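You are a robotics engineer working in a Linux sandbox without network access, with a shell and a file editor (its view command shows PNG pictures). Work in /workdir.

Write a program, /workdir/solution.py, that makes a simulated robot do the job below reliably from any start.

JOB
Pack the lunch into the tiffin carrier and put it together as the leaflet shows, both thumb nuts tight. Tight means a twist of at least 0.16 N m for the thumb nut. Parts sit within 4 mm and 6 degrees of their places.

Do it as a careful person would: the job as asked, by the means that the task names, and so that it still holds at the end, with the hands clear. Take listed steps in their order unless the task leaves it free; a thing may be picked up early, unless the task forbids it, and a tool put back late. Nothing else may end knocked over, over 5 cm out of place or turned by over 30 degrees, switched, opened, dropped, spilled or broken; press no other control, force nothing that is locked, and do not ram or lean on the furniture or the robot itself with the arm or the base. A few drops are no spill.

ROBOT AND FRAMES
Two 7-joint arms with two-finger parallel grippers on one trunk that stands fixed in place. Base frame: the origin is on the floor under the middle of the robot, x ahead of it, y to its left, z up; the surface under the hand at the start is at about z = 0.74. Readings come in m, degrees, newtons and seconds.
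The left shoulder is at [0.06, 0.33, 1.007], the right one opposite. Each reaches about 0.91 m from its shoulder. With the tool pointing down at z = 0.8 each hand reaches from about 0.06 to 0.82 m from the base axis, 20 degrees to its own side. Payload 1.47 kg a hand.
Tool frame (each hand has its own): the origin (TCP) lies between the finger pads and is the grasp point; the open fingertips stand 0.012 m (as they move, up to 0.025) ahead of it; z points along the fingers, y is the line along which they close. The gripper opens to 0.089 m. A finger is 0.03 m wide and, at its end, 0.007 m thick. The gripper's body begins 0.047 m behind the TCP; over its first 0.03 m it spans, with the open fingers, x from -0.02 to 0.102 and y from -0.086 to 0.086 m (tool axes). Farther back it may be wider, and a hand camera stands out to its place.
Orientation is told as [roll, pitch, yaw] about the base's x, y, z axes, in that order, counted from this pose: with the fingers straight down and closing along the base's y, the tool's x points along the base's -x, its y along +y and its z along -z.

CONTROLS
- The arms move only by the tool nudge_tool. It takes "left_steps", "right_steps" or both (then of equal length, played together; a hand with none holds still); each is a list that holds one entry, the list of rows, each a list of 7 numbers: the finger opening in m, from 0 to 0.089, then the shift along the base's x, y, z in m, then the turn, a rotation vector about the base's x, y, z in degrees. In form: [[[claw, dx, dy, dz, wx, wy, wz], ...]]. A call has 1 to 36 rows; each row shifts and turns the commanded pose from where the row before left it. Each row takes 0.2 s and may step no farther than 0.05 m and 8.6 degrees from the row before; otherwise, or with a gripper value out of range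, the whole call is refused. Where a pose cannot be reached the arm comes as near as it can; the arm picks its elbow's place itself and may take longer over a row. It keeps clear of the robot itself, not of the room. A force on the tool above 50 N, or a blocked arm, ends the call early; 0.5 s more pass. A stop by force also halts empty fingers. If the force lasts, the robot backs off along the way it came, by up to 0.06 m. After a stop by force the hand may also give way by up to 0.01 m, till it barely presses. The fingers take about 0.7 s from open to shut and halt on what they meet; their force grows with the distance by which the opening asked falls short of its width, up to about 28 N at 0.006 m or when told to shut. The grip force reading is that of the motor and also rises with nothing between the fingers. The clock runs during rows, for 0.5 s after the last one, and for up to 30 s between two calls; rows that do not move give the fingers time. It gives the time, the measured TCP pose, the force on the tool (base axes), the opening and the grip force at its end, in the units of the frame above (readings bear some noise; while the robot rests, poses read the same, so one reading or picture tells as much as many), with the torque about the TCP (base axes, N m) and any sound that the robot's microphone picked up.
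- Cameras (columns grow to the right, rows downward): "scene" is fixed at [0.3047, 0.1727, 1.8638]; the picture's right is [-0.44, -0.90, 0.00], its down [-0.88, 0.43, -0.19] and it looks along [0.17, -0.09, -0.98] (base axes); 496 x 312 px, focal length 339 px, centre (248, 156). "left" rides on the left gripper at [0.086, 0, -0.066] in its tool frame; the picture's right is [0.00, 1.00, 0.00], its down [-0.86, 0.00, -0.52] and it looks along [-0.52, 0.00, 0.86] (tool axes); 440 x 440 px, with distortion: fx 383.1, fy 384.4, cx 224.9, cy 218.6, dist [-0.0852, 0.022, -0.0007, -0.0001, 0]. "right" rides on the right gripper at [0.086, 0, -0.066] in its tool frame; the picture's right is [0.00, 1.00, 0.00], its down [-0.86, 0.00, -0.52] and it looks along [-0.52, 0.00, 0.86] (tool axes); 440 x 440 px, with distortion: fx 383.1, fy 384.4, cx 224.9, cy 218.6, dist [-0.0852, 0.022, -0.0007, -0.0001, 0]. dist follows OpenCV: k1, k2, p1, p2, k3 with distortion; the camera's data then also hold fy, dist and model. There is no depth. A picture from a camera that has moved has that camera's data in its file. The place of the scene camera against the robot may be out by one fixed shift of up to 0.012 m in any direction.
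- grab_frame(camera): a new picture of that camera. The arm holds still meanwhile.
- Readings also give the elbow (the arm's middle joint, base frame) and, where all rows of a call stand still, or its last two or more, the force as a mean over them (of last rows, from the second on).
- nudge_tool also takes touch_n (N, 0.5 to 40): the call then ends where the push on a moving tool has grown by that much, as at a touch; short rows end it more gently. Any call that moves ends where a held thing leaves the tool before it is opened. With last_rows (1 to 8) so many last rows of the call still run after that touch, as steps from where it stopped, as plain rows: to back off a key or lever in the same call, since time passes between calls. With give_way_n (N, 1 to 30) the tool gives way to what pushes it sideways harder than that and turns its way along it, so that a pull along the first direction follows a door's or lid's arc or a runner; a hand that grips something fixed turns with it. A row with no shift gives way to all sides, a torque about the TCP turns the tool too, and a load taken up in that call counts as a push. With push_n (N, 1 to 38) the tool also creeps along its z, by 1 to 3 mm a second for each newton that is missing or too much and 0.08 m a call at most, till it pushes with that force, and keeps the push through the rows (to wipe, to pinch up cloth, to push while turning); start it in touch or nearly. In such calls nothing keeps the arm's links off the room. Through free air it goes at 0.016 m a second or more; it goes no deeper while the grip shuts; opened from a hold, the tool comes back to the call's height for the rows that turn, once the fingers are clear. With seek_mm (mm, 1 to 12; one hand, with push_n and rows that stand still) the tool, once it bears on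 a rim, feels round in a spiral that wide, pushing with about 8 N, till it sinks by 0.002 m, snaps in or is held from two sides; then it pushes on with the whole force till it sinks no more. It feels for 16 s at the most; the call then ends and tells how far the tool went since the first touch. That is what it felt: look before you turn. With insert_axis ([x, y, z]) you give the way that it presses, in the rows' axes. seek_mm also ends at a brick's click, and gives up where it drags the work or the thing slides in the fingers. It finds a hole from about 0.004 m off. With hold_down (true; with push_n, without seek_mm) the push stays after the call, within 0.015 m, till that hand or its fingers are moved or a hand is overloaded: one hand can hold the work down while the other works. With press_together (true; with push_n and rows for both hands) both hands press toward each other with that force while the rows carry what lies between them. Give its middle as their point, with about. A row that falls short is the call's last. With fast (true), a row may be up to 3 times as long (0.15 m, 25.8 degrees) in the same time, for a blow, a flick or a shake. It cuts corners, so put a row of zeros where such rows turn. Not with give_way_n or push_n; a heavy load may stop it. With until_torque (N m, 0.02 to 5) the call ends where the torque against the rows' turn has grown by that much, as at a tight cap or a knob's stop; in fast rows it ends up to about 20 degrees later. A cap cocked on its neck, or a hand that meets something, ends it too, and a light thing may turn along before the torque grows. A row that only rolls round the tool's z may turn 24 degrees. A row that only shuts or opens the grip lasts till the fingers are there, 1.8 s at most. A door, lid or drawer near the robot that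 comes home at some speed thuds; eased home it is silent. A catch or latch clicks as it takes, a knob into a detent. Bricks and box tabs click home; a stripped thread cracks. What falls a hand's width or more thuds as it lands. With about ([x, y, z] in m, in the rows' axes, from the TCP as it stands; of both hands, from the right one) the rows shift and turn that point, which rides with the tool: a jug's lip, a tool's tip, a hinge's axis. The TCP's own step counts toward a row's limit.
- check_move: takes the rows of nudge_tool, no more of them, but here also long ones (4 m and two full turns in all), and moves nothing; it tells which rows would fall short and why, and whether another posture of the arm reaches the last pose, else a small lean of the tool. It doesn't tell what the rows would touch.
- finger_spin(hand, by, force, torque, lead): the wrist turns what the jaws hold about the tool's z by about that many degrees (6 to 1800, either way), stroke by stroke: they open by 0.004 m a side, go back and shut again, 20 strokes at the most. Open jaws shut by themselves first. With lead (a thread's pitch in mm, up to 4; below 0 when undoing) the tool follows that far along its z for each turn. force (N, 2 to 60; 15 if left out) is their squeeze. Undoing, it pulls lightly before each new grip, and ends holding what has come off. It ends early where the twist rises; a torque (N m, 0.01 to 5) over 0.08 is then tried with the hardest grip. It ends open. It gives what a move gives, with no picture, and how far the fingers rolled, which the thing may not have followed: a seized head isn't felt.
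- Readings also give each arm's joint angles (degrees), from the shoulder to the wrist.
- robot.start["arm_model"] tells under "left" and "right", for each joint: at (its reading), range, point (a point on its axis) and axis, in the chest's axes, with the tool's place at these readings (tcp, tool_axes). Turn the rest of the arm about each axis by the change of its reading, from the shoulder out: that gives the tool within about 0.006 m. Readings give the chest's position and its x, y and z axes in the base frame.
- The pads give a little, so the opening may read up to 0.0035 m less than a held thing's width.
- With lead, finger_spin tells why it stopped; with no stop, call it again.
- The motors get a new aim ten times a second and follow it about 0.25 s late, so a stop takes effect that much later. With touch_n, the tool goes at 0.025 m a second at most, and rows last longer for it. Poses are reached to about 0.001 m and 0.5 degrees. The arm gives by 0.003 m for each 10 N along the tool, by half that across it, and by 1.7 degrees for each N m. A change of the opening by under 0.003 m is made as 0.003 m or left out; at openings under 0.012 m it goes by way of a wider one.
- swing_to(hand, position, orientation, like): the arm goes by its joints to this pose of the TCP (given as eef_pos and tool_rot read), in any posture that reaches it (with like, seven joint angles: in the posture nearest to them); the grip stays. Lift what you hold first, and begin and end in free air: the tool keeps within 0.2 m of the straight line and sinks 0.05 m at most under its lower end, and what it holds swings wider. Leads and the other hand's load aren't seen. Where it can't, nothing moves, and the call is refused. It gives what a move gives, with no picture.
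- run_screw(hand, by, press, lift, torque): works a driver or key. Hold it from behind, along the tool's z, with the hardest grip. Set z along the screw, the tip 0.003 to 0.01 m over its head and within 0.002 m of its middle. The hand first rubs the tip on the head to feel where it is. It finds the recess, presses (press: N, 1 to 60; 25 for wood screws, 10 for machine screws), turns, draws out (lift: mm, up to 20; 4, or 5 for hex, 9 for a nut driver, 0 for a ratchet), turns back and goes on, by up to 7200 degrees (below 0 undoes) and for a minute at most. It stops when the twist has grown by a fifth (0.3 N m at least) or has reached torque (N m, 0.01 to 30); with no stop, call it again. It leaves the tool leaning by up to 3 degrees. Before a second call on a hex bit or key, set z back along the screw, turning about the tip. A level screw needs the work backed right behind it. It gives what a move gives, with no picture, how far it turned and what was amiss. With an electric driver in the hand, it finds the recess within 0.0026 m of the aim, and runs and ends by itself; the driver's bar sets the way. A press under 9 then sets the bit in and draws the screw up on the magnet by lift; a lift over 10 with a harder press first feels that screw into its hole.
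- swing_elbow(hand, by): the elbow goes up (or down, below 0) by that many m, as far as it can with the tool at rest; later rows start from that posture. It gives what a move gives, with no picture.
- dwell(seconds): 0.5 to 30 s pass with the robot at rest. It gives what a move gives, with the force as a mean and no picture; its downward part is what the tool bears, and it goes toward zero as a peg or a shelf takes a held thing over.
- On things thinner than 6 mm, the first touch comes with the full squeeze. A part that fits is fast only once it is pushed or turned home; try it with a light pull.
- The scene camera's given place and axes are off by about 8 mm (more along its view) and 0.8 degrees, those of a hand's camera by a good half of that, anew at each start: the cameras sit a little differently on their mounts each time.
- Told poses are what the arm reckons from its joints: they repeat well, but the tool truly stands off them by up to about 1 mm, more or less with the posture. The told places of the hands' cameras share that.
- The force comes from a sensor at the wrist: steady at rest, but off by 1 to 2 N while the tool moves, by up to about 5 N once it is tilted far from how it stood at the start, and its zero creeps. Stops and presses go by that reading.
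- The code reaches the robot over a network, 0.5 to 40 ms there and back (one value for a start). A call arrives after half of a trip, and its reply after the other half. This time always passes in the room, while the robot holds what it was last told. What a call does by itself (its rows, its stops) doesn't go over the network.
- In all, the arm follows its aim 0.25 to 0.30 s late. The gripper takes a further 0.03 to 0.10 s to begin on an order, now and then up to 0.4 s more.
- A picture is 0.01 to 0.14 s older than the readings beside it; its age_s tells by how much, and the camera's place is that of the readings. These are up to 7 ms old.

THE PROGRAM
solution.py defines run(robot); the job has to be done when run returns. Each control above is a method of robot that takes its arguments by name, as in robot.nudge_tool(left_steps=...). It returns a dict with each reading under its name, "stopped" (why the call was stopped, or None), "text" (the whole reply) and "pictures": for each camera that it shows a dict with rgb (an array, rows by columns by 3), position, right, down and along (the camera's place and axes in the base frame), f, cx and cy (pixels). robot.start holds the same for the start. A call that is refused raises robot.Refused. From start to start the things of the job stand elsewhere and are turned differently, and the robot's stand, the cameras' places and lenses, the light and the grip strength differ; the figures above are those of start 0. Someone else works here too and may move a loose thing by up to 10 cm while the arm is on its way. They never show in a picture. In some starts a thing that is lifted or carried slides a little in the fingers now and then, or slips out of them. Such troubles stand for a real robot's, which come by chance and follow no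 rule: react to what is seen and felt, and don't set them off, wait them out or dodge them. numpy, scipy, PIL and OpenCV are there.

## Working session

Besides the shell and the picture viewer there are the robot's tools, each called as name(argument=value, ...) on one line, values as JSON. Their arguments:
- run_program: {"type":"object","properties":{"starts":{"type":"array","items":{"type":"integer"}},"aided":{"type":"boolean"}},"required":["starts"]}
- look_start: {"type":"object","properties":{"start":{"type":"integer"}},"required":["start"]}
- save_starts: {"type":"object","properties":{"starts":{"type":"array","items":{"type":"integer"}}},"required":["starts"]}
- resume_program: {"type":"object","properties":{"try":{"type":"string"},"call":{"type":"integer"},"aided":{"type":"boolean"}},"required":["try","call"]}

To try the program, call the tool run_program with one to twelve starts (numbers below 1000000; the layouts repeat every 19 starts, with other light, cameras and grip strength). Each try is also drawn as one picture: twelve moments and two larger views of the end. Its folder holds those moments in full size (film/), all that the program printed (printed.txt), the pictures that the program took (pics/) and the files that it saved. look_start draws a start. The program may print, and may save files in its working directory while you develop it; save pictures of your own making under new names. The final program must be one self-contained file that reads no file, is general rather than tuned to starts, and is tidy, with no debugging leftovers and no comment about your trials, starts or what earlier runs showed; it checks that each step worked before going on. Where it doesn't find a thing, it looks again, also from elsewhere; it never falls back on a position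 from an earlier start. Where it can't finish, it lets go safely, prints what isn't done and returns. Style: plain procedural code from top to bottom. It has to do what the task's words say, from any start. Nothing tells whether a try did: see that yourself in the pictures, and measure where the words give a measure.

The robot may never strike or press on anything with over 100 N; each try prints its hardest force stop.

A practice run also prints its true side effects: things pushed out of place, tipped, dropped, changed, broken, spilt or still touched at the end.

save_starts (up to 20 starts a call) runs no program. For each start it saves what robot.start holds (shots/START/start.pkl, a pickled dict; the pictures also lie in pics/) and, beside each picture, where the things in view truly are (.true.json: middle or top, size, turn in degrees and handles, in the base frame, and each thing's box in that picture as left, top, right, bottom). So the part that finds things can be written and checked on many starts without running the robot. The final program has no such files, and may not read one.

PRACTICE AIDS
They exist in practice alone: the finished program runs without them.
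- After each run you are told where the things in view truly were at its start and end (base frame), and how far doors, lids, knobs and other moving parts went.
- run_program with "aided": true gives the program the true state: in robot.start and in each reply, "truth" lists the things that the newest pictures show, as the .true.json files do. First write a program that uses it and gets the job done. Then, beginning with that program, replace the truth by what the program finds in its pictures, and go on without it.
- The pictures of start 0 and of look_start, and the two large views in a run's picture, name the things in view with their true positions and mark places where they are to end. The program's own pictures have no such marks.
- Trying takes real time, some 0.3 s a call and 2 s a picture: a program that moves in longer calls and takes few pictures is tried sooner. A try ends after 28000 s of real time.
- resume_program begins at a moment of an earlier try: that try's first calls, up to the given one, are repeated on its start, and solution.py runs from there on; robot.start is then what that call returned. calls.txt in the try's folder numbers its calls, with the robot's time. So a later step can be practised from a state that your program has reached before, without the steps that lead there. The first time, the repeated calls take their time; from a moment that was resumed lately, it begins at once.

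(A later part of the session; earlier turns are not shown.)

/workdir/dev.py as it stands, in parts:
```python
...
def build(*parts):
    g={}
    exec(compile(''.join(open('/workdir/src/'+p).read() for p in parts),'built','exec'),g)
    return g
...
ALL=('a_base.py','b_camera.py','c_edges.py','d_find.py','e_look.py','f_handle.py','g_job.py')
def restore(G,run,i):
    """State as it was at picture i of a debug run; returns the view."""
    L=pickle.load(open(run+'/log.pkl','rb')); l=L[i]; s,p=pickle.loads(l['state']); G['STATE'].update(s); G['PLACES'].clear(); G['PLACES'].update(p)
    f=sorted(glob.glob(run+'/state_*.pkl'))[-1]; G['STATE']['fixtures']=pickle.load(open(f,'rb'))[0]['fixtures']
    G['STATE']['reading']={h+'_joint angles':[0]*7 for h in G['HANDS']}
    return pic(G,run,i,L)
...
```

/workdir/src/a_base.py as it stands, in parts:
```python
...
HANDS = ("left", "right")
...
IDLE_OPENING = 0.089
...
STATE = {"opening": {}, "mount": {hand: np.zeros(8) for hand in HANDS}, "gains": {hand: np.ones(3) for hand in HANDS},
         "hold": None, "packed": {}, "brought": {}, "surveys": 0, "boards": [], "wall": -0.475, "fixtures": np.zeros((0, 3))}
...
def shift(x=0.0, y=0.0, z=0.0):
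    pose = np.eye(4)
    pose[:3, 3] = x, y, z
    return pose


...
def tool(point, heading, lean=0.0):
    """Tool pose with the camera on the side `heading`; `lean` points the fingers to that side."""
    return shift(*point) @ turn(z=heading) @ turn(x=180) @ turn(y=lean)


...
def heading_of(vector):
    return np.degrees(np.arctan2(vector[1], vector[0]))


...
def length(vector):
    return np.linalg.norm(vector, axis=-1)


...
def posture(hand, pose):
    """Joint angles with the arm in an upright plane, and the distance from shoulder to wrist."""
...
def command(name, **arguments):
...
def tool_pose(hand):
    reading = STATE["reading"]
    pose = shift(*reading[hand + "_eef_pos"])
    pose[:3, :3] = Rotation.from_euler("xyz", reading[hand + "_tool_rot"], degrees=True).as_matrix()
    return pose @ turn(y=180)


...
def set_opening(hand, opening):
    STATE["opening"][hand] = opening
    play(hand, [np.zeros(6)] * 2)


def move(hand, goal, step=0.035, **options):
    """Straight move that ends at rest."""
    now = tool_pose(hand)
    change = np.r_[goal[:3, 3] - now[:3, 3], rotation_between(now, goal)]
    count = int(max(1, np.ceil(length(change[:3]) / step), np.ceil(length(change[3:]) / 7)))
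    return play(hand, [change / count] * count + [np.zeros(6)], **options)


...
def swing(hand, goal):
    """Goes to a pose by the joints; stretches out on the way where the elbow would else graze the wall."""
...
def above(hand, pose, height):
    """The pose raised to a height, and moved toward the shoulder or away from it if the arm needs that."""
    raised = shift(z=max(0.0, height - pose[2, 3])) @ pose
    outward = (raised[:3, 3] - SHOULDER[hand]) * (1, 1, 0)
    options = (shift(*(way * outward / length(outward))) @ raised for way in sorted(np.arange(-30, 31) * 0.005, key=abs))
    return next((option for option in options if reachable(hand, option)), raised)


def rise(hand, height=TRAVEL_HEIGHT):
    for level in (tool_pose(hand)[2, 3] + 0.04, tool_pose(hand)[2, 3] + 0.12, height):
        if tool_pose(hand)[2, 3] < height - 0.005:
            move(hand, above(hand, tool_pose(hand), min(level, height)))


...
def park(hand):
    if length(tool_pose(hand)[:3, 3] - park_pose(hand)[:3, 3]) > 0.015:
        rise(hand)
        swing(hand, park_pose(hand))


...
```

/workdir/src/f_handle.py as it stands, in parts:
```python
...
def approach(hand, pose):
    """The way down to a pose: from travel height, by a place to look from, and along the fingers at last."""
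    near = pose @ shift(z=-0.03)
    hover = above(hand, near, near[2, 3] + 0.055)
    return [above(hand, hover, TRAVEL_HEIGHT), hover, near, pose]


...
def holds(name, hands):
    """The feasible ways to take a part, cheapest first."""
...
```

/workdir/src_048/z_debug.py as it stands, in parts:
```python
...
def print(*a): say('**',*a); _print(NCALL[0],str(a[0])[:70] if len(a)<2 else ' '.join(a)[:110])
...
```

```bash
cd /workdir; cat runs/056_start89/printed.txt; n=$(grep -m1 "nut 1 slipped" runs/056_start89/printed.txt | cut -d' ' -f1); awk -v a=$((n-25)) -v b=$((n+330)) '$1>=a && $1<=b' runs/056_start89/dbg.txt | grep -v " carrier " | cut -c1-200 | sed -E 's/ +/ /g'
```

```text
532 Setback: the blue pot slipped out of the fingers.
625 Setback: the blue pot slipped out of the fingers.
1103 Setback: the nut 1 slipped out of the fingers.
1172 Setback: the fingers met something at the nut 1.
1241 Setback: the fingers met something at the nut 1.
1310 Setback: the fingers met something at the nut 1.
1382 Setback: the fingers met something at the nut 1.
1454 Setback: the fingers met something at the nut 1.
1526 Setback: the fingers met something at the nut 1.
1598 Setback: the fingers met something at the nut 1.
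1598 Not done (gave up after 8 attempts): nut 1, nut 2, tightening the nuts
1087 1425s look right nut 1 at [ 0.604 -0.442 0.747] err [ 0.6 -0. 0. ] y0.0 t0/0
1095 1434s near nut 1 True 205 m0.95 d0.5
1103 1445s ** Setback: the nut 1 slipped out of the fingers.
1148 1494s survey nut 1 [-30. -4. 0.] 0 0
1148 1494s wall -0.632 missing []
1163 1516s look right nut 1 at [ 0.573 -0.447 0.747] y0 t180
1171 1526s near nut 1 True 225 m0.81 d1.5
1172 1528s stop nudge_tool stopped in row 3 (right hand): the arm was blocked (forearm on something outside); the commanded pose is now the measured one
1172 1528s [101.0, -49.5, -112.9, 149.6, 26.8, -41.5, -67.3] [0.1521, -0.5531, 1.182] [0.5409, -0.4486, 0.7944] [0.7, 45.7, -179.4]
1172 1528s [103.4, -46.4, -116.7, 149.7, 22.5, -40.5, -61.4] [0.159, -0.541, 1.1919] [0.5432, -0.4521, 0.792] [1.0, 45.8, -179.5]
1172 1528s {'right_steps': [[[0.036000000000000004, 0.001984318478353453, 0.0001131043808997867, -0.0022010165660230367, 0.037620939475545394, -0.028907217574708873, -0.008998144955208313], [0.036
1172 1528s ** Setback: the fingers met something at the nut 1.
1220 1576s survey nut 1 [-30. -4. 0.] 0 0
1220 1576s wall -0.632 missing []
1235 1600s look right nut 1 at [ 0.573 -0.447 0.747] y0 t180
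1241 1611s stop nudge_tool stopped in row 13 (right hand): the arm was blocked (forearm on something outside); the commanded pose is now the measured one
1241 1611s [93.3, -36.8, -101.4, 150.7, 36.2, -31.1, -65.5] [0.122, -0.511, 1.235] [0.542, -0.4473, 0.8462] [-0.1, 45.0, -180.0]
1241 1611s [101.9, -47.5, -114.7, 150.2, 23.8, -41.1, -63.8] [0.154, -0.546, 1.1889] [0.5413, -0.4498, 0.7952] [1.1, 46.1, -179.0]
1241 1611s {'right_steps': [[[0.036000000000000004, -6.656435576972893e-05, -2.6688762001514377e-05, -0.004616106105446577, 0.007660863663228195, -0.08704501612932079, -0.005892529974709575], [0.0
1241 1611s ** Setback: the fingers met something at the nut 1.
1289 1663s wall -0.632 missing []
1304 1687s look right nut 1 at [ 0.573 -0.448 0.747] y0 t180
1310 1698s stop nudge_tool stopped in row 12 (right hand): the arm was blocked (forearm on something outside); the commanded pose is now the measured one
1310 1698s [93.8, -37.1, -101.6, 150.4, 37.2, -31.6, -66.1] [0.1242, -0.511, 1.2341] [0.5423, -0.4478, 0.8454] [0.0, 44.8, 179.7]
1310 1698s [102.0, -47.6, -114.6, 149.9, 24.3, -40.9, -64.2] [0.1551, -0.5459, 1.189] [0.5421, -0.4499, 0.7946] [1.1, 45.9, -178.9]
1310 1698s {'right_steps': [[[0.036000000000000004, -8.503575852620242e-05, 2.83590935426161e-05, -0.004934665621208539, 0.016035348531899564, -0.09970039224890016, 0.02739260381190991], [0.036000
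1310 1698s ** Setback: the fingers met something at the nut 1.
1358 1749s wall -0.632 missing []
1373 1770s look right nut 1 at [ 0.573 -0.447 0.747] y0 t180
1381 1781s near nut 1 True 283 m0.81 d1.5
1382 1783s stop nudge_tool stopped in row 4 (right hand): the arm was blocked (forearm on something outside); the commanded pose is now the measured one
1382 1783s [101.6, -49.5, -113.3, 149.4, 26.7, -41.5, -66.8] [0.155, -0.5522, 1.1819] [0.542, -0.4476, 0.7927] [0.4, 45.6, -179.7]
1382 1783s [104.9, -47.1, -117.8, 148.9, 22.2, -40.8, -61.2] [0.164, -0.5418, 1.189] [0.5457, -0.4503, 0.7872] [0.7, 45.6, -179.7]
1382 1783s {'right_steps': [[[0.036000000000000004, 0.0018799289605283846, 2.1106351920465524e-05, -0.0020782310634193417, 0.027943519752740953, -0.03326637682854461, -0.001130939210318393], [0.03
1382 1783s ** Setback: the fingers met something at the nut 1.
1430 1833s wall -0.632 missing []
```

View /workdir/runs/056_start89/film.png

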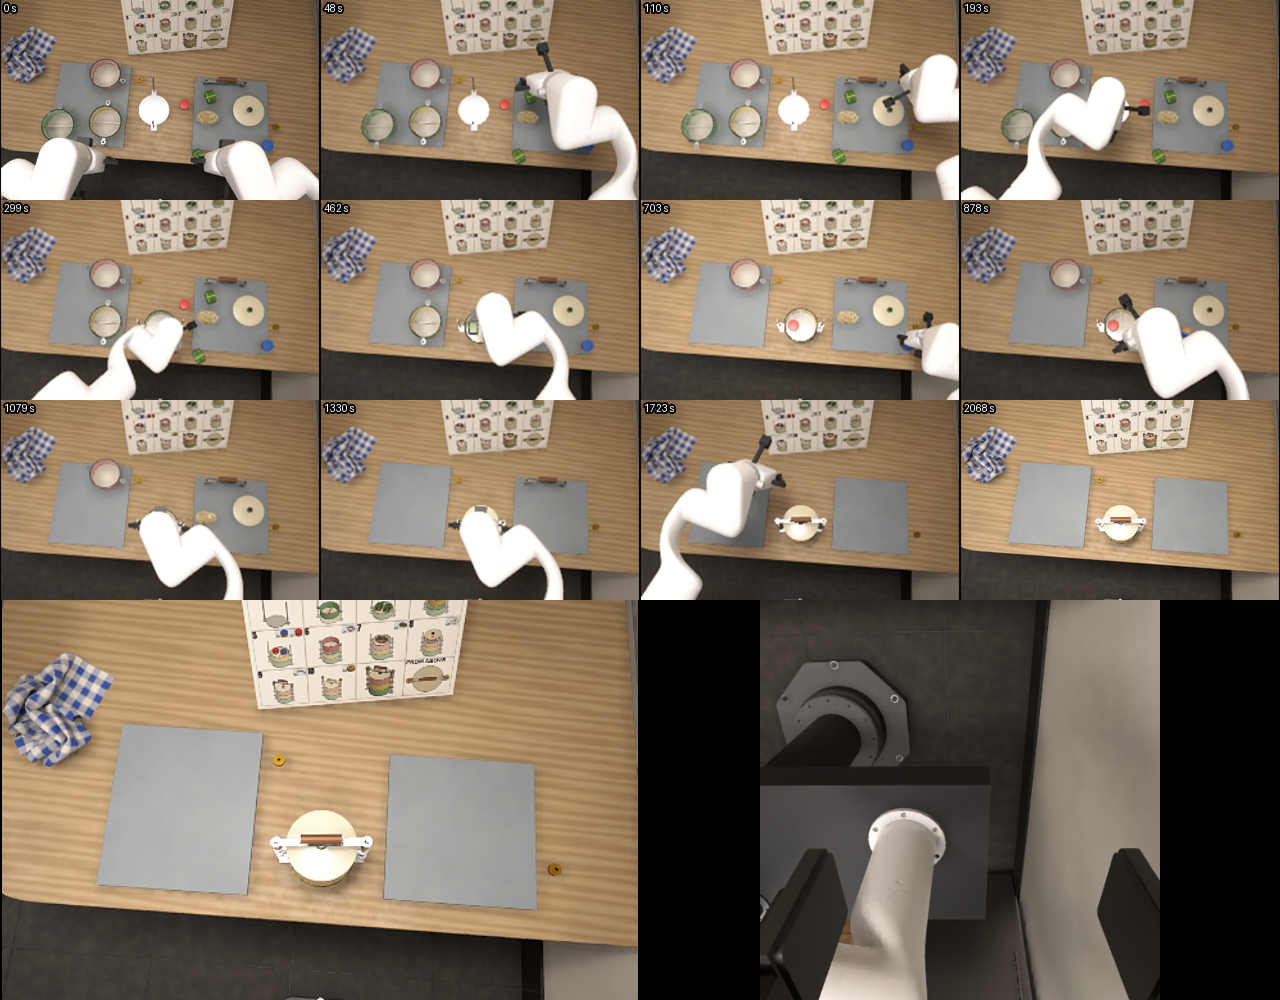

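```bash
cd /workdir; cat dev.py | head -40; cat t37.py; cat > /tmp/t.py <<'E'
from dev import *
S=build(*ALL)
globals().update(vars(S) if hasattr(S,'__dict__') else S)
for z in (1.0,0.846,0.79,0.765):
    print(z,posture('right',tool((0.542,-0.447,z),0,45))[0].round(0))
E
PYTHONPATH=. python3 /tmp/t.py; grep -h -A1 "blocked" runs/04[6-9]_*/dbg.txt runs/05*/dbg.txt | grep -v "^--" | cut -c1-170 | sed -E 's/ +/ /g' | head -12
```

```text
import pickle,glob,sys,os,time
def build(*parts):
    g={}
    exec(compile(''.join(open('/workdir/src/'+p).read() for p in parts),'built','exec'),g)
    return g
import numpy as np, cv2
RUNS=sorted(glob.glob('/workdir/runs/014_*'))+sorted(glob.glob('/workdir/runs/013_*'))
NAMES={'tiffin frame':'frame','green tier':'green tier','yellow tier':'yellow tier','pink tier':'pink tier','sticky rice parcel':'parcel','dressing pot':'red pot','peanut pot':'blue pot','noodle salad helping':'noodles','tiffin lid':'lid','carrying handle':'handle','thumb nut':'nut'}
def load_run(G,run,want=None):
    L=pickle.load(open(run+'/log.pkl','rb')); V=[]; T={}
    for i,l in enumerate(L):
        for t in l['truth'] or []:
            if 'size' in t:
                n=NAMES.get(t['name'],t['name'])
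                if not any(k[0]==n and np.linalg.norm(np.subtract(k[1],t['centre']))<0.01 for k in T): T[(n,tuple(t['centre']))]=t
        if want and not any(l['tag'].startswith(w) for w in want): continue
        shot=dict(l['pic']); shot['rgb']=cv2.imread(run+'/d%03d.png'%i)[...,::-1].copy()
        v=G['make_view'](l['hand'],shot,l['tool'],l['gap']); v['tag']=l['tag']; v['i']=i; v['truth']=l['truth']; V.append(v)
    truth=[dict(t,name=k[0],pose=G['shift'](t['centre'][0],t['centre'][1],t['centre'][2]-t['size'][2]/2)@G['turn'](z=t['yaw'])) for k,t in T.items()]
    return V,truth
def grid(ims,cols,name,sc=1):
    ims=[cv2.resize(i,None,fx=sc,fy=sc,interpolation=cv2.INTER_AREA if sc<1 else cv2.INTER_CUBIC) if sc!=1 else i for i in ims]
    h=max(i.shape[0] for i in ims); w=max(i.shape[1] for i in ims); W=np.zeros((-(-len(ims)//cols)*h,cols*w,3),np.uint8)
    for k,i in enumerate(ims): W[k//cols*h:k//cols*h+i.shape[0],k%cols*w:k%cols*w+i.shape[1]]=i
    cv2.imwrite('/workdir/v/'+name+'.png',W[...,::-1])
def crop(G,v,c,half,size=110,pts=None,label=None,img=None):
    uv=G['project'](v,np.array([c]))[0]; d=np.linalg.norm(v['camera'][:3,3]-c); r=half*384/d; k=size/2/r
    M=np.array([[k,0,size/2-k*uv[0]],[0,k,size/2-k*uv[1]]]); im=cv2.warpAffine(v['rgb'] if img is None else img,M,(size,size),flags=cv2.INTER_CUBIC)
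    if pts is not None:
        for p in G['project'](v,pts)*k+M[:,2]:
            if 0<=p[0]<size-.5 and 0<=p[1]<size-.5: im[int(p[1]+.5),int(p[0]+.5)]=(255,0,255)
    if label: cv2.putText(im,label,(2,10),0,0.35,(0,255,255),1)
    return im
def setup(G,run,want):
    S=G['STATE']; S['mount']=pickle.load(open('/workdir/mounts.pkl','rb'))[run]; V,T=load_run(G,run,want)
    for h in G['HANDS']:
        S['gains'][h]=np.ones(3); G['balance_colours'](h,[v for v in V if v['hand']==h and v['tag']=='survey'])
    S['boards']=[(t['pose'],np.array(t['size'][:2])) for t in T if 'board' in t['name']]
    return V,T
def err(G,n,P,t):
"""t37.py RUN name i0-i1: locate, then plan."""
from dev import *
G=build(*ALL); globals().update({k:v for k,v in G.items() if k not in('grid',)}); run='/workdir/runs/'+sys.argv[1]; n=sys.argv[2]
L=pickle.load(open(run+'/log.pkl','rb'))
a,b=map(int,sys.argv[3].split('-')); restore(G,run,b); V=[pic(G,run,i,L) for i in range(a,b+1)]; G['look_closer']=lambda *a:False
if b-a>3: find_loose_parts(V)
else: locate(n,V,area_round(PLACES[n][:3,3],.14),.745)
print('way',way_out(n))
for k in range(4):
    t=time.time(); H=holds(n,HANDS); print([(h['hand'],h['use'],round(float(h['cost']),2),round(float(h['width']),3)) for h in H[:6]])
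    p=plan(n,HANDS)
    if not p: print('none'); break
    h,seat,rest=p; print(h['hand'],h['use'],'lean %.0f'%(180-tilt_of(h['part']@h['grip'])),'seat' if seat is not None else (rest[:3,3].round(3),'y%.0f t%.0f'%(heading_of(rest[:3,0]),tilt_of(rest)),posture(h['hand'],landing(h,rest)[-1])[0].round()),'%.1fs'%(time.time()-t))
    if seat is not None: break
    PLACES[n]=rest if fallen(rest) else shift(*rest[:2,3],ground_height(rest[None,:3,3])[0])@turn(z=heading_of(rest[:3,0]))
1172 1528s stop nudge_tool stopped in row 3 (right hand): the arm was blocked (forearm on something outside); the commanded pose is now the measured one
1172 1528s [101.0, -49.5, -112.9, 149.6, 26.8, -41.5, -67.3] [0.1521, -0.5531, 1.182] [0.5409, -0.4486, 0.7944] [0.7, 45.7, -179.4]
1241 1611s stop nudge_tool stopped in row 13 (right hand): the arm was blocked (forearm on something outside); the commanded pose is now the measured one
1241 1611s [93.3, -36.8, -101.4, 150.7, 36.2, -31.1, -65.5] [0.122, -0.511, 1.235] [0.542, -0.4473, 0.8462] [-0.1, 45.0, -180.0]
1310 1698s stop nudge_tool stopped in row 12 (right hand): the arm was blocked (forearm on something outside); the commanded pose is now the measured one
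1310 1698s [93.8, -37.1, -101.6, 150.4, 37.2, -31.6, -66.1] [0.1242, -0.511, 1.2341] [0.5423, -0.4478, 0.8454] [0.0, 44.8, 179.7]
1382 1783s stop nudge_tool stopped in row 4 (right hand): the arm was blocked (forearm on something outside); the commanded pose is now the measured one
1382 1783s [101.6, -49.5, -113.3, 149.4, 26.7, -41.5, -66.8] [0.155, -0.5522, 1.1819] [0.542, -0.4476, 0.7927] [0.4, 45.6, -179.7]
1452 1868s stop nudge_tool stopped in row 1 (right hand): the arm was blocked (forearm on something outside); the commanded pose is now the measured one
1452 1868s [101.2, -49.8, -113.4, 149.7, 25.9, -42.2, -66.7] [0.153, -0.553, 1.18] [0.541, -0.4491, 0.7937] [0.9, 46.1, -179.6]
1454 1871s stop nudge_tool stopped in row 11 (right hand): the arm was blocked (forearm on something outside); the commanded pose is now the measured one
1454 1871s [102.0, -48.4, -114.6, 150.0, 24.3, -41.8, -64.3] [0.155, -0.5489, 1.185] [0.5413, -0.4501, 0.7931] [0.8, 46.1, -179.7]Traceback (most recent call last):
  File "/tmp/t.py", line 1, in <module>
    from dev import *
  File "/workdir/dev.py", line 6, in <module>
    import numpy as np, cv2
ModuleNotFoundError: No module named 'cv2'
```

```bash
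cd /workdir; cat runs/056_start90/printed.txt; n=$(grep -m1 "pot slipped" runs/056_start90/printed.txt | cut -d' ' -f1); awk -v a=$((n-25)) -v b=$((n+200)) '$1>=a && $1<=b' runs/056_start90/dbg.txt | grep -v " carrier " | cut -c1-200 | sed -E 's/ +/ /g'; grep -n "wall" src/[b-e]*.py | cut -c1-170
```

```text
575 Setback: the blue pot slipped out of the fingers.
663 Setback: the left camera cannot be brought to see [ 0.41 -0.62  0.76].
770 Setback: the left camera cannot be brought to see [ 0.41 -0.62  0.76].
877 Setback: the left camera cannot be brought to see [ 0.41 -0.62  0.76].
964 Setback: the left camera cannot be brought to see [ 0.41 -0.62  0.76].
1051 Setback: the left camera cannot be brought to see [ 0.41 -0.62  0.76].
1138 Setback: the left camera cannot be brought to see [ 0.41 -0.62  0.76].
1225 Setback: the left camera cannot be brought to see [ 0.41 -0.62  0.76].
1225 Not done (gave up after 8 attempts): blue pot, pink tier, noodles, lid, handle, nut 1, nut 2, tightening the n
 553 724s look right blue pot at [ 0.404 -0.389 0.766] err [ 0.6 -0.1 0.5] y0.0 t0/0
 561 733s near blue pot True 105 m0.76 d1.0
 574 749s take right blue pot fit True c0.01 at [ 0.404 -0.389 0.766] err [ 0.7 -0.2 0.5] y0.0 t0/0 gap 0.0411 17.9
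 575 750s ** Setback: the blue pot slipped out of the fingers.
 629 816s wall -0.632 missing []
 638 828s confirm blue pot m0.15 fit [-2.7 1.3 1.7] 0 t1 seat [152.7 597.8 55.5] y0.0 t0/82
 653 844s look right blue pot at [ 0.411 -0.619 0.76 ] err [ 0.5 0.2 -0.1] y0.0 t82/82
 663 860s ** Setback: the left camera cannot be brought to see [ 0.41 -0.62 0.76].
 736 963s wall -0.632 missing []
 745 976s confirm blue pot m0.18 fit [-1.9 1.6 0.3] 0 t2 seat [152.8 598. 55.5] y0.0 t0/82
 760 992s look right blue pot at [ 0.41 -0.619 0.759] err [ 0.4 -0.2 -0.5] y0.0 t82/82
 770 1008s ** Setback: the left camera cannot be brought to see [ 0.41 -0.62 0.76].
src/d_find.py:126:    """A view without what the top tier's near wall hides."""
src/d_find.py:293:    """Finds the two boards, the wall at the table's right end, and the leaflet that rises where the bare table ends ahead."""
src/d_find.py:301:    wall = np.median([grid[0, np.flatnonzero(line[:column]).max(initial=0), 1] for line in beyond[row - 40:row + 40]])
src/d_find.py:304:    STATE["wall"] = wall = max(wall, min(pose[1, 3] for pose, _ in STATE["boards"]) - 0.38)
src/d_find.py:305:    STATE["fixtures"] = stacked(ramp, [(x, wall, z) for x in np.arange(0.1, 0.9, 0.02) for z in np.arange(TABLE, 1.4, 0.02)])
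```

View /workdir/runs/056_start90/film.png

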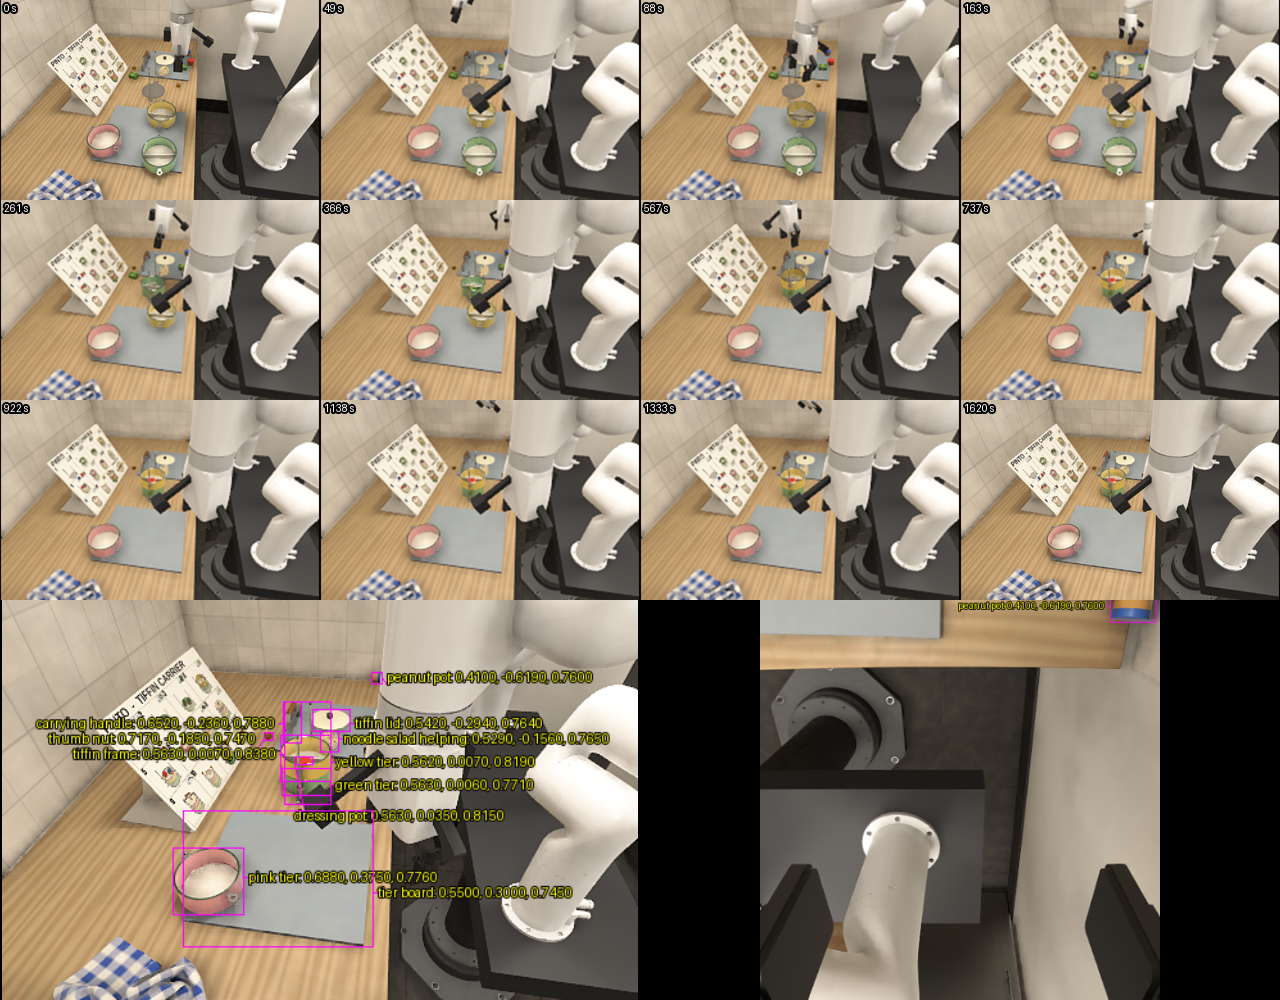

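```bash
cd /workdir; which -a python python3; cat mk.sh; sed -n 40,70p dev.py; cat > t56.py <<'E'
from dev import *
G=build(*ALL); globals().update({k:v for k,v in G.items() if k not in('grid',)})
for z in (1.0,0.846,0.79,0.765):
    print(z,posture('right',tool((0.542,-0.447,z),0,45)))
restore(G,'/workdir/runs/056_start89',225)
for h in holds('nut 1',HANDS)[:8]:
    p=h['part']@h['grip']; print(h['hand'],h['use'],round(h['cost'],2),round(heading_of(p[:3,0])),[posture('right',w)[0].round().tolist() for w in approach('right',p)[::3]])
E
python t56.py
```

```text
/bin/python
/bin/python3
#!/bin/bash
cd /workdir; cat src/a_base.py src/b_camera.py src/c_edges.py src/d_find.py src/e_look.py src/f_handle.py src/g_job.py "$@" > solution.py; python -m py_compile solution.py && wc -l solution.py
def err(G,n,P,t):
    d=(G['middle'](n,P)-t['centre'])*1000; y=(G['heading_of'](P[:3,0])-t['yaw']+90)%180-90 if G['kind_of'](n) not in G['ROUND'] else 0
    return '%.0f,%.0f,%.0f y%.0f t%.0f%s'%(*d,y,G['tilt_of'](P),'/%d'%t['tilt'] if t['tilt'] else '')
ALL=('a_base.py','b_camera.py','c_edges.py','d_find.py','e_look.py','f_handle.py','g_job.py')
def restore(G,run,i):
    """State as it was at picture i of a debug run; returns the view."""
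    L=pickle.load(open(run+'/log.pkl','rb')); l=L[i]; s,p=pickle.loads(l['state']); G['STATE'].update(s); G['PLACES'].clear(); G['PLACES'].update(p)
    f=sorted(glob.glob(run+'/state_*.pkl'))[-1]; G['STATE']['fixtures']=pickle.load(open(f,'rb'))[0]['fixtures']
    G['STATE']['reading']={h+'_joint angles':[0]*7 for h in G['HANDS']}
    return pic(G,run,i,L)
def pic(G,run,i,L):
    l=L[i]; shot=dict(l['pic']); shot['rgb']=cv2.imread(run+'/d%03d.png'%i)[...,::-1].copy()
    v=G['make_view'](l['hand'],shot,l['tool'],l['gap']); v.update(tag=l['tag'],i=i,truth=l['truth']); return v
def overlay(G,v,pose,edges,sc=2,col=(255,0,255),im=None):
    im=cv2.resize(v['rgb'],None,fx=sc,fy=sc,interpolation=cv2.INTER_CUBIC) if im is None else im
    for p in G['visible_edges'](v,pose,edges)[1]: cv2.circle(im,tuple(np.round((p+.5)*sc-.5).astype(int).tolist()),1,col,-1)
    return im
1.0 (array([-20.84083619, -15.52820242,   0.        , 149.25072671,
         0.        ,   3.21449307, -15.06585708]), np.float64(0.29683862121144433))
0.846 (array([-20.84083619,  12.41653398,   0.        , 153.42635897,
         0.        , -28.9058756 , -15.06585708]), np.float64(0.27599698954821983))
0.79 (array([-20.84083619,  25.35742119,   0.        , 150.80361297,
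         0.        , -39.22401681, -15.06585708]), np.float64(0.2891244471636199))
0.765 (array([-20.84083619,  31.18666513,   0.        , 148.97349162,
         0.        , -43.2231394 , -15.06585708]), np.float64(0.29821104001819787))
right tip 0.27 0 [[-21.0, -16.0, 0.0, 149.0, 0.0, 3.0, -15.0], [-20.0, 31.0, 0.0, 146.0, 0.0, -40.0, -14.0]]
right tip 0.29 -30 [[-3.0, -15.0, 0.0, 148.0, 0.0, 5.0, 20.0], [-4.0, 31.0, 0.0, 145.0, 0.0, -38.0, 19.0]]
right tip 0.35 -61 [[8.0, -5.0, 0.0, 134.0, 0.0, 30.0, 61.0], [6.0, 31.0, 0.0, 136.0, 0.0, -10.0, 57.0]]
right tip 0.4 -91 [[10.0, 10.0, 0.0, 109.0, 0.0, 70.0, 104.0], [8.0, 34.0, 0.0, 118.0, 0.0, 34.0, 101.0]]
right tip 0.44 -121 [[6.0, 32.0, 0.0, 73.0, 0.0, 104.0, 136.0], [4.0, 45.0, 0.0, 91.0, 0.0, 72.0, 134.0]]
right tip 0.56 -151 [[-1.0, 48.0, 0.0, 46.0, 0.0, 127.0, 158.0], [-2.0, 61.0, 0.0, 61.0, 0.0, 99.0, 157.0]]
right tip 0.64 31 [[-33.0, -7.0, 0.0, 137.0, 0.0, 25.0, -55.0], [-31.0, 31.0, 0.0, 137.0, 0.0, -15.0, -52.0]]
right turn 1.02 0 [[-13.0, 10.0, 0.0, 100.0, 0.0, 71.0, -13.0], [-13.0, 28.0, 0.0, 115.0, 0.0, 37.0, -13.0]]
```

```bash
cd /workdir; cp -r src src_056; cat > src/z_exp.py <<'E'


def run(robot):
    STATE.update(robot=robot, reading=robot.start, wall=-0.632)
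    for hand in HANDS:
        set_opening(hand, IDLE_OPENING)
    park('left')
    h='right'
    def show(): r=STATE['reading']; return '%s %.2f'%(np.round(r[h+'_joint angles'][:6]).astype(int).tolist(),r[h+'_elbow'][1])
    for xy,head,lean in (((0.542,-0.447),0,45),((0.56,-0.2),15,45),((0.57,-0.42),-60,45),((0.45,-0.4),0,15),((0.40,-0.39),0,0)):
        goal=tool((*xy,0.87),head,lean)
        swing(h,above(h,goal,1.0)); print(xy,head,lean,'top',show(),'plan',posture(h,goal)[0].round()[:6])
        top=tool_pose(h)
        for s in (0.33,0.67,1):
            move(h,shift(*(s*(goal-top)[:3,3]))@top); print('   ',show())
        rise(h); print('   up',show())
E
./mk.sh src/z_exp.py
```

```text
2062 solution.py
```

run_program(starts=[89], aided=true)

```text
start 89: the program ran to its end; ended at 54 s after 38 calls; force stops 0; side effects: none; picture: runs/057_start89/film.png
truly, at the start (base frame, m): tiffin frame middle [0.639, 0.05, 0.838], turned -176.0 degrees; green tier middle [0.541, 0.409, 0.776], turned 4.0 degrees; yellow tier middle [0.567, 0.231, 0.776], turned -180.0 degrees; pink tier middle [0.761, 0.254, 0.776], turned 72.0 degrees; sticky rice parcel middle [0.466, -0.137, 0.76], turned -57.0 degrees; dressing pot middle [0.665, -0.071, 0.755], turned 48.0 degrees; sticky rice parcel middle [0.703, -0.174, 0.764], turned -70.0 degrees; peanut pot middle [0.524, -0.397, 0.765], turned 0.0 degrees; noodle salad helping middle [0.62, -0.165, 0.765], turned 90.0 degrees; tiffin lid middle [0.66, -0.33, 0.764], turned 90.0 degrees; carrying handle middle [0.765, -0.23, 0.788], turned 90.0 degrees; thumb nut middle [0.603, -0.442, 0.747], turned 121.0 degrees; thumb nut middle [0.759, 0.12, 0.747], turned -180.0 degrees; lunch board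 middle [0.64, -0.26, 0.745], turned -90.0 degrees; tier board middle [0.647, 0.308, 0.745], turned -90.0 degrees
truly, at the end (base frame, m): tiffin frame middle [0.639, 0.05, 0.838], turned -176.0 degrees; green tier middle [0.541, 0.409, 0.776], turned 4.0 degrees; yellow tier middle [0.567, 0.231, 0.776], turned -180.0 degrees; pink tier middle [0.761, 0.254, 0.776], turned 72.0 degrees; sticky rice parcel middle [0.466, -0.137, 0.76], turned -57.0 degrees; dressing pot middle [0.665, -0.071, 0.755], turned 48.0 degrees; sticky rice parcel middle [0.703, -0.174, 0.764], turned -70.0 degrees; peanut pot middle [0.524, -0.397, 0.765], turned 0.0 degrees; noodle salad helping middle [0.62, -0.165, 0.765], turned 90.0 degrees; tiffin lid middle [0.66, -0.33, 0.764], turned 90.0 degrees; carrying handle middle [0.765, -0.23, 0.788], turned 90.0 degrees; thumb nut middle [0.603, -0.442, 0.747], turned 121.0 degrees; thumb nut middle [0.759, 0.12, 0.747], turned -180.0 degrees; lunch board middle [0.64, -0.26, 0.745], turned -90.0 degrees
(0.542, -0.447) 0 45 top [12, -18, -23, 148, 30, 5] -0.36 plan [-21.   7.   0. 154.   0. -24.]
    [35, -15, -44, 149, 43, -3] -0.38
    [70, -21, -77, 151, 42, -15] -0.44
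    [88, -32, -95, 151, 38, -26] -0.49
   up [11, -18, -22, 148, 34, 5] -0.36
(0.56, -0.2) 15 45 top [15, -12, 0, 146, 1, 1] -0.33 plan [ 14.   9.   0. 151.   0. -25.]
    [17, -6, -2, 149, 2, -8] -0.33
    [19, 1, -5, 151, -3, -17] -0.31
    [19, 9, -5, 151, -4, -24] -0.30
   up [18, -12, -4, 146, -3, 2] -0.34
(0.57, -0.42) -60 45 top [-44, -6, 45, 127, -52, 46] -0.31 plan [  8.  14.   0. 137.   0.   9.]
    [-43, 0, 45, 129, -61, 45] -0.33
    [-42, 6, 44, 130, -71, 46] -0.35
    [-39, 14, 42, 130, -80, 48] -0.37
   up [-41, -5, 42, 127, -53, 46] -0.31
(0.45, -0.4) 0 15 top [-11, -27, -1, 142, 3, 50] -0.31 plan [-12. -14.   0. 154.   0.  25.]
    [-10, -24, -1, 147, 4, 42] -0.32
    [-10, -20, -1, 151, 4, 34] -0.32
    [-9, -14, -2, 154, 6, 25] -0.33
   up [-10, -26, -1, 142, 3, 50] -0.32
(0.4, -0.39) 0 0 top [-11, -26, 0, 136, 0, 69] -0.31 plan [-10. -16.   0. 150.   0.  45.]
    [-10, -24, 0, 142, 0, 62] -0.32
    [-10, -20, 0, 147, 0, 54] -0.32
    [-10, -16, 0, 150, 0, 45] -0.33
   up [-10, -25, 0, 136, 0, 70] -0.32
```

```bash
cd /workdir; cat > src/z_exp.py <<'E'


def run(robot):
    STATE.update(robot=robot, reading=robot.start, wall=-0.632)
    for hand in HANDS:
        set_opening(hand, IDLE_OPENING)
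    park('left')
    h='right'
    def show(): r=STATE['reading']; return '%s %.2f'%(np.round(r[h+'_joint angles'][:6]).astype(int).tolist(),r[h+'_elbow'][1])
    def up():
        p=tool_pose(h); t=STATE['reading']['time_s']
        try: s=command('swing_elbow',hand=h,by=0.1)
        except Setback as e: s=str(e)
        return show()+' d%.1f %.0fs %s'%(1e3*length((tool_pose(h)-p)[:3,3]),STATE['reading']['time_s']-t,str(s)[:60])
    for xy,head,lean in (((0.542,-0.447),0,45),((0.57,-0.42),-60,45),((0.56,-0.3),30,45),((0.6,-0.35),-30,45)):
        goal=tool((*xy,0.84),head,lean)
        swing(h,above(h,goal,1.0)); print(xy,head,lean,'top',show(),up(),'plan',posture(h,goal)[0].round()[:6])
        top=tool_pose(h)
        for s in (0.25,0.5,0.75,1):
            move(h,shift(*(s*(goal-top)[:3,3]))@top); print('   ',show(),up())
        rise(h); print('   up',show())
    print(STATE['reading']['text'][:100])
E
./mk.sh src/z_exp.py
```

```text
2068 solution.py
```

run_program(starts=[89], aided=true)

```text
start 89: the program ran to its end; ended at 76 s after 55 calls; force stops 0; side effects: none; picture: runs/058_start89/film.png
truly, at the start (base frame, m): tiffin frame middle [0.639, 0.05, 0.838], turned -176.0 degrees; green tier middle [0.541, 0.409, 0.776], turned 4.0 degrees; yellow tier middle [0.567, 0.231, 0.776], turned -180.0 degrees; pink tier middle [0.761, 0.254, 0.776], turned 72.0 degrees; sticky rice parcel middle [0.466, -0.137, 0.76], turned -57.0 degrees; dressing pot middle [0.665, -0.071, 0.755], turned 48.0 degrees; sticky rice parcel middle [0.703, -0.174, 0.764], turned -70.0 degrees; peanut pot middle [0.524, -0.397, 0.765], turned 0.0 degrees; noodle salad helping middle [0.62, -0.165, 0.765], turned 90.0 degrees; tiffin lid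 middle [0.66, -0.33, 0.764], turned 90.0 degrees; carrying handle middle [0.765, -0.23, 0.788], turned 90.0 degrees; thumb nut middle [0.603, -0.442, 0.747], turned 121.0 degrees; thumb nut middle [0.759, 0.12, 0.747], turned -180.0 degrees; lunch board middle [0.64, -0.26, 0.745], turned -90.0 degrees; tier board middle [0.647, 0.308, 0.745], turned -90.0 degrees
truly, at the end (base frame, m): tiffin frame middle [0.639, 0.05, 0.838], turned -176.0 degrees; green tier middle [0.541, 0.409, 0.776], turned 4.0 degrees; yellow tier middle [0.567, 0.231, 0.776], turned -180.0 degrees; pink tier middle [0.761, 0.254, 0.776], turned 72.0 degrees; sticky rice parcel middle [0.466, -0.137, 0.76], turned -57.0 degrees; dressing pot middle [0.665, -0.071, 0.755], turned 48.0 degrees; sticky rice parcel middle [0.703, -0.174, 0.764], turned -70.0 degrees; peanut pot middle [0.524, -0.397, 0.765], turned 0.0 degrees; noodle salad helping middle [0.62, -0.165, 0.765], turned 90.0 degrees; tiffin lid middle [0.66, -0.33, 0.764], turned 90.0 degrees; carrying handle middle [0.765, -0.23, 0.788], turned 90.0 degrees; thumb nut middle [0.603, -0.442, 0.747], turned 121.0 degrees; thumb nut middle [0.759, 0.12, 0.747], turned -180.0 degrees; lunch board middle [0.64, -0.26, 0.745], turned -90.0 degrees
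(0.542, -0.447) 0 45 top [12, -18, -23, 148, 30, 5] -0.36 [11, -18, -23, 148, 29, 5] -0.36 d0.4 1s None plan [-21.  14.   0. 153.   0. -30.]
    [33, -15, -42, 149, 42, -3] -0.38 [33, -15, -42, 149, 42, -3] -0.38 d0.2 1s None
    [66, -20, -73, 150, 43, -13] -0.43 [59, -15, -79, 153, -12, -13] -0.41 d0.1 2s None
    [88, -16, -107, 154, -7, -21] -0.43 [104, -11, -130, 152, -33, -23] -0.40 d0.4 1s None
    [120, -18, -143, 153, -18, -30] -0.43 [120, -18, -143, 153, -18, -30] -0.43 d0.4 1s None
   up [80, 7, -114, 125, -117, -32] -0.33
(0.57, -0.42) -60 45 top [-42, -6, 44, 127, -52, 46] -0.31 [-42, -6, 44, 127, -52, 46] -0.31 d0.2 1s None plan [  8.  19.   0. 137.   0.   4.]
    [-42, -1, 44, 129, -60, 45] -0.33 [-42, -1, 44, 129, -60, 45] -0.33 d0.4 1s None
    [-41, 5, 44, 130, -69, 46] -0.35 [-41, 5, 44, 130, -69, 46] -0.35 d0.3 1s None
    [-39, 12, 42, 130, -78, 47] -0.36 [-39, 12, 42, 130, -78, 47] -0.36 d0.2 1s None
    [-39, 19, 42, 130, -86, 50] -0.38 [-21, 15, 23, 130, -82, 44] -0.36 d0.2 1s None
   up [-22, -4, 24, 127, -55, 48] -0.32
(0.56, -0.3) 30 45 top [33, -17, -31, 142, 45, 17] -0.38 [33, -17, -31, 142, 45, 17] -0.38 d0.1 1s None plan [ -9.  15.   0. 149.   0. -22.]
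    [42, -13, -39, 142, 61, 14] -0.37 [42, -13, -39, 142, 61, 14] -0.37 d0.3 1s None
    [48, -6, -45, 141, 81, 16] -0.35 [48, -6, -45, 141, 81, 16] -0.35 d0.2 1s None
    [47, 3, -46, 139, 98, 21] -0.32 [47, 3, -46, 139, 98, 21] -0.32 d0.1 1s None
    [45, 11, -45, 138, 109, 28] -0.29 [45, 11, -45, 138, 109, 28] -0.29 d0.2 1s None
   up [34, -17, -32, 142, 45, 17] -0.38
(0.6, -0.35) -30 45 top [-14, -6, 15, 132, -57, 24] -0.32 [-14, -6, 15, 132, -57, 24] -0.32 d0.2 1s None plan [ 10.  20.   0. 141.   0. -18.]
    [-15, -2, 15, 133, -69, 22] -0.33 [-15, -2, 15, 133, -69, 22] -0.33 d0.3 1s None
    [-15, 3, 15, 133, -81, 22] -0.33 [-15, 3, 15, 133, -81, 22] -0.33 d0.2 1s None
    [-14, 9, 14, 132, -93, 22] -0.34 [-14, 9, 14, 132, -93, 22] -0.34 d0.3 1s None
    [-18, 15, 19, 130, -104, 25] -0.35 [-18, 15, 19, 130, -104, 25] -0.35 d0.2 1s None
   up [-18, -7, 18, 132, -56, 24] -0.32
time_s: 75.6
left_eef_pos: [0.3603, 0.4999, 1.0801]
left_tool_rot: [0.1, 0.0, -149.9]
left_ft_force:
```

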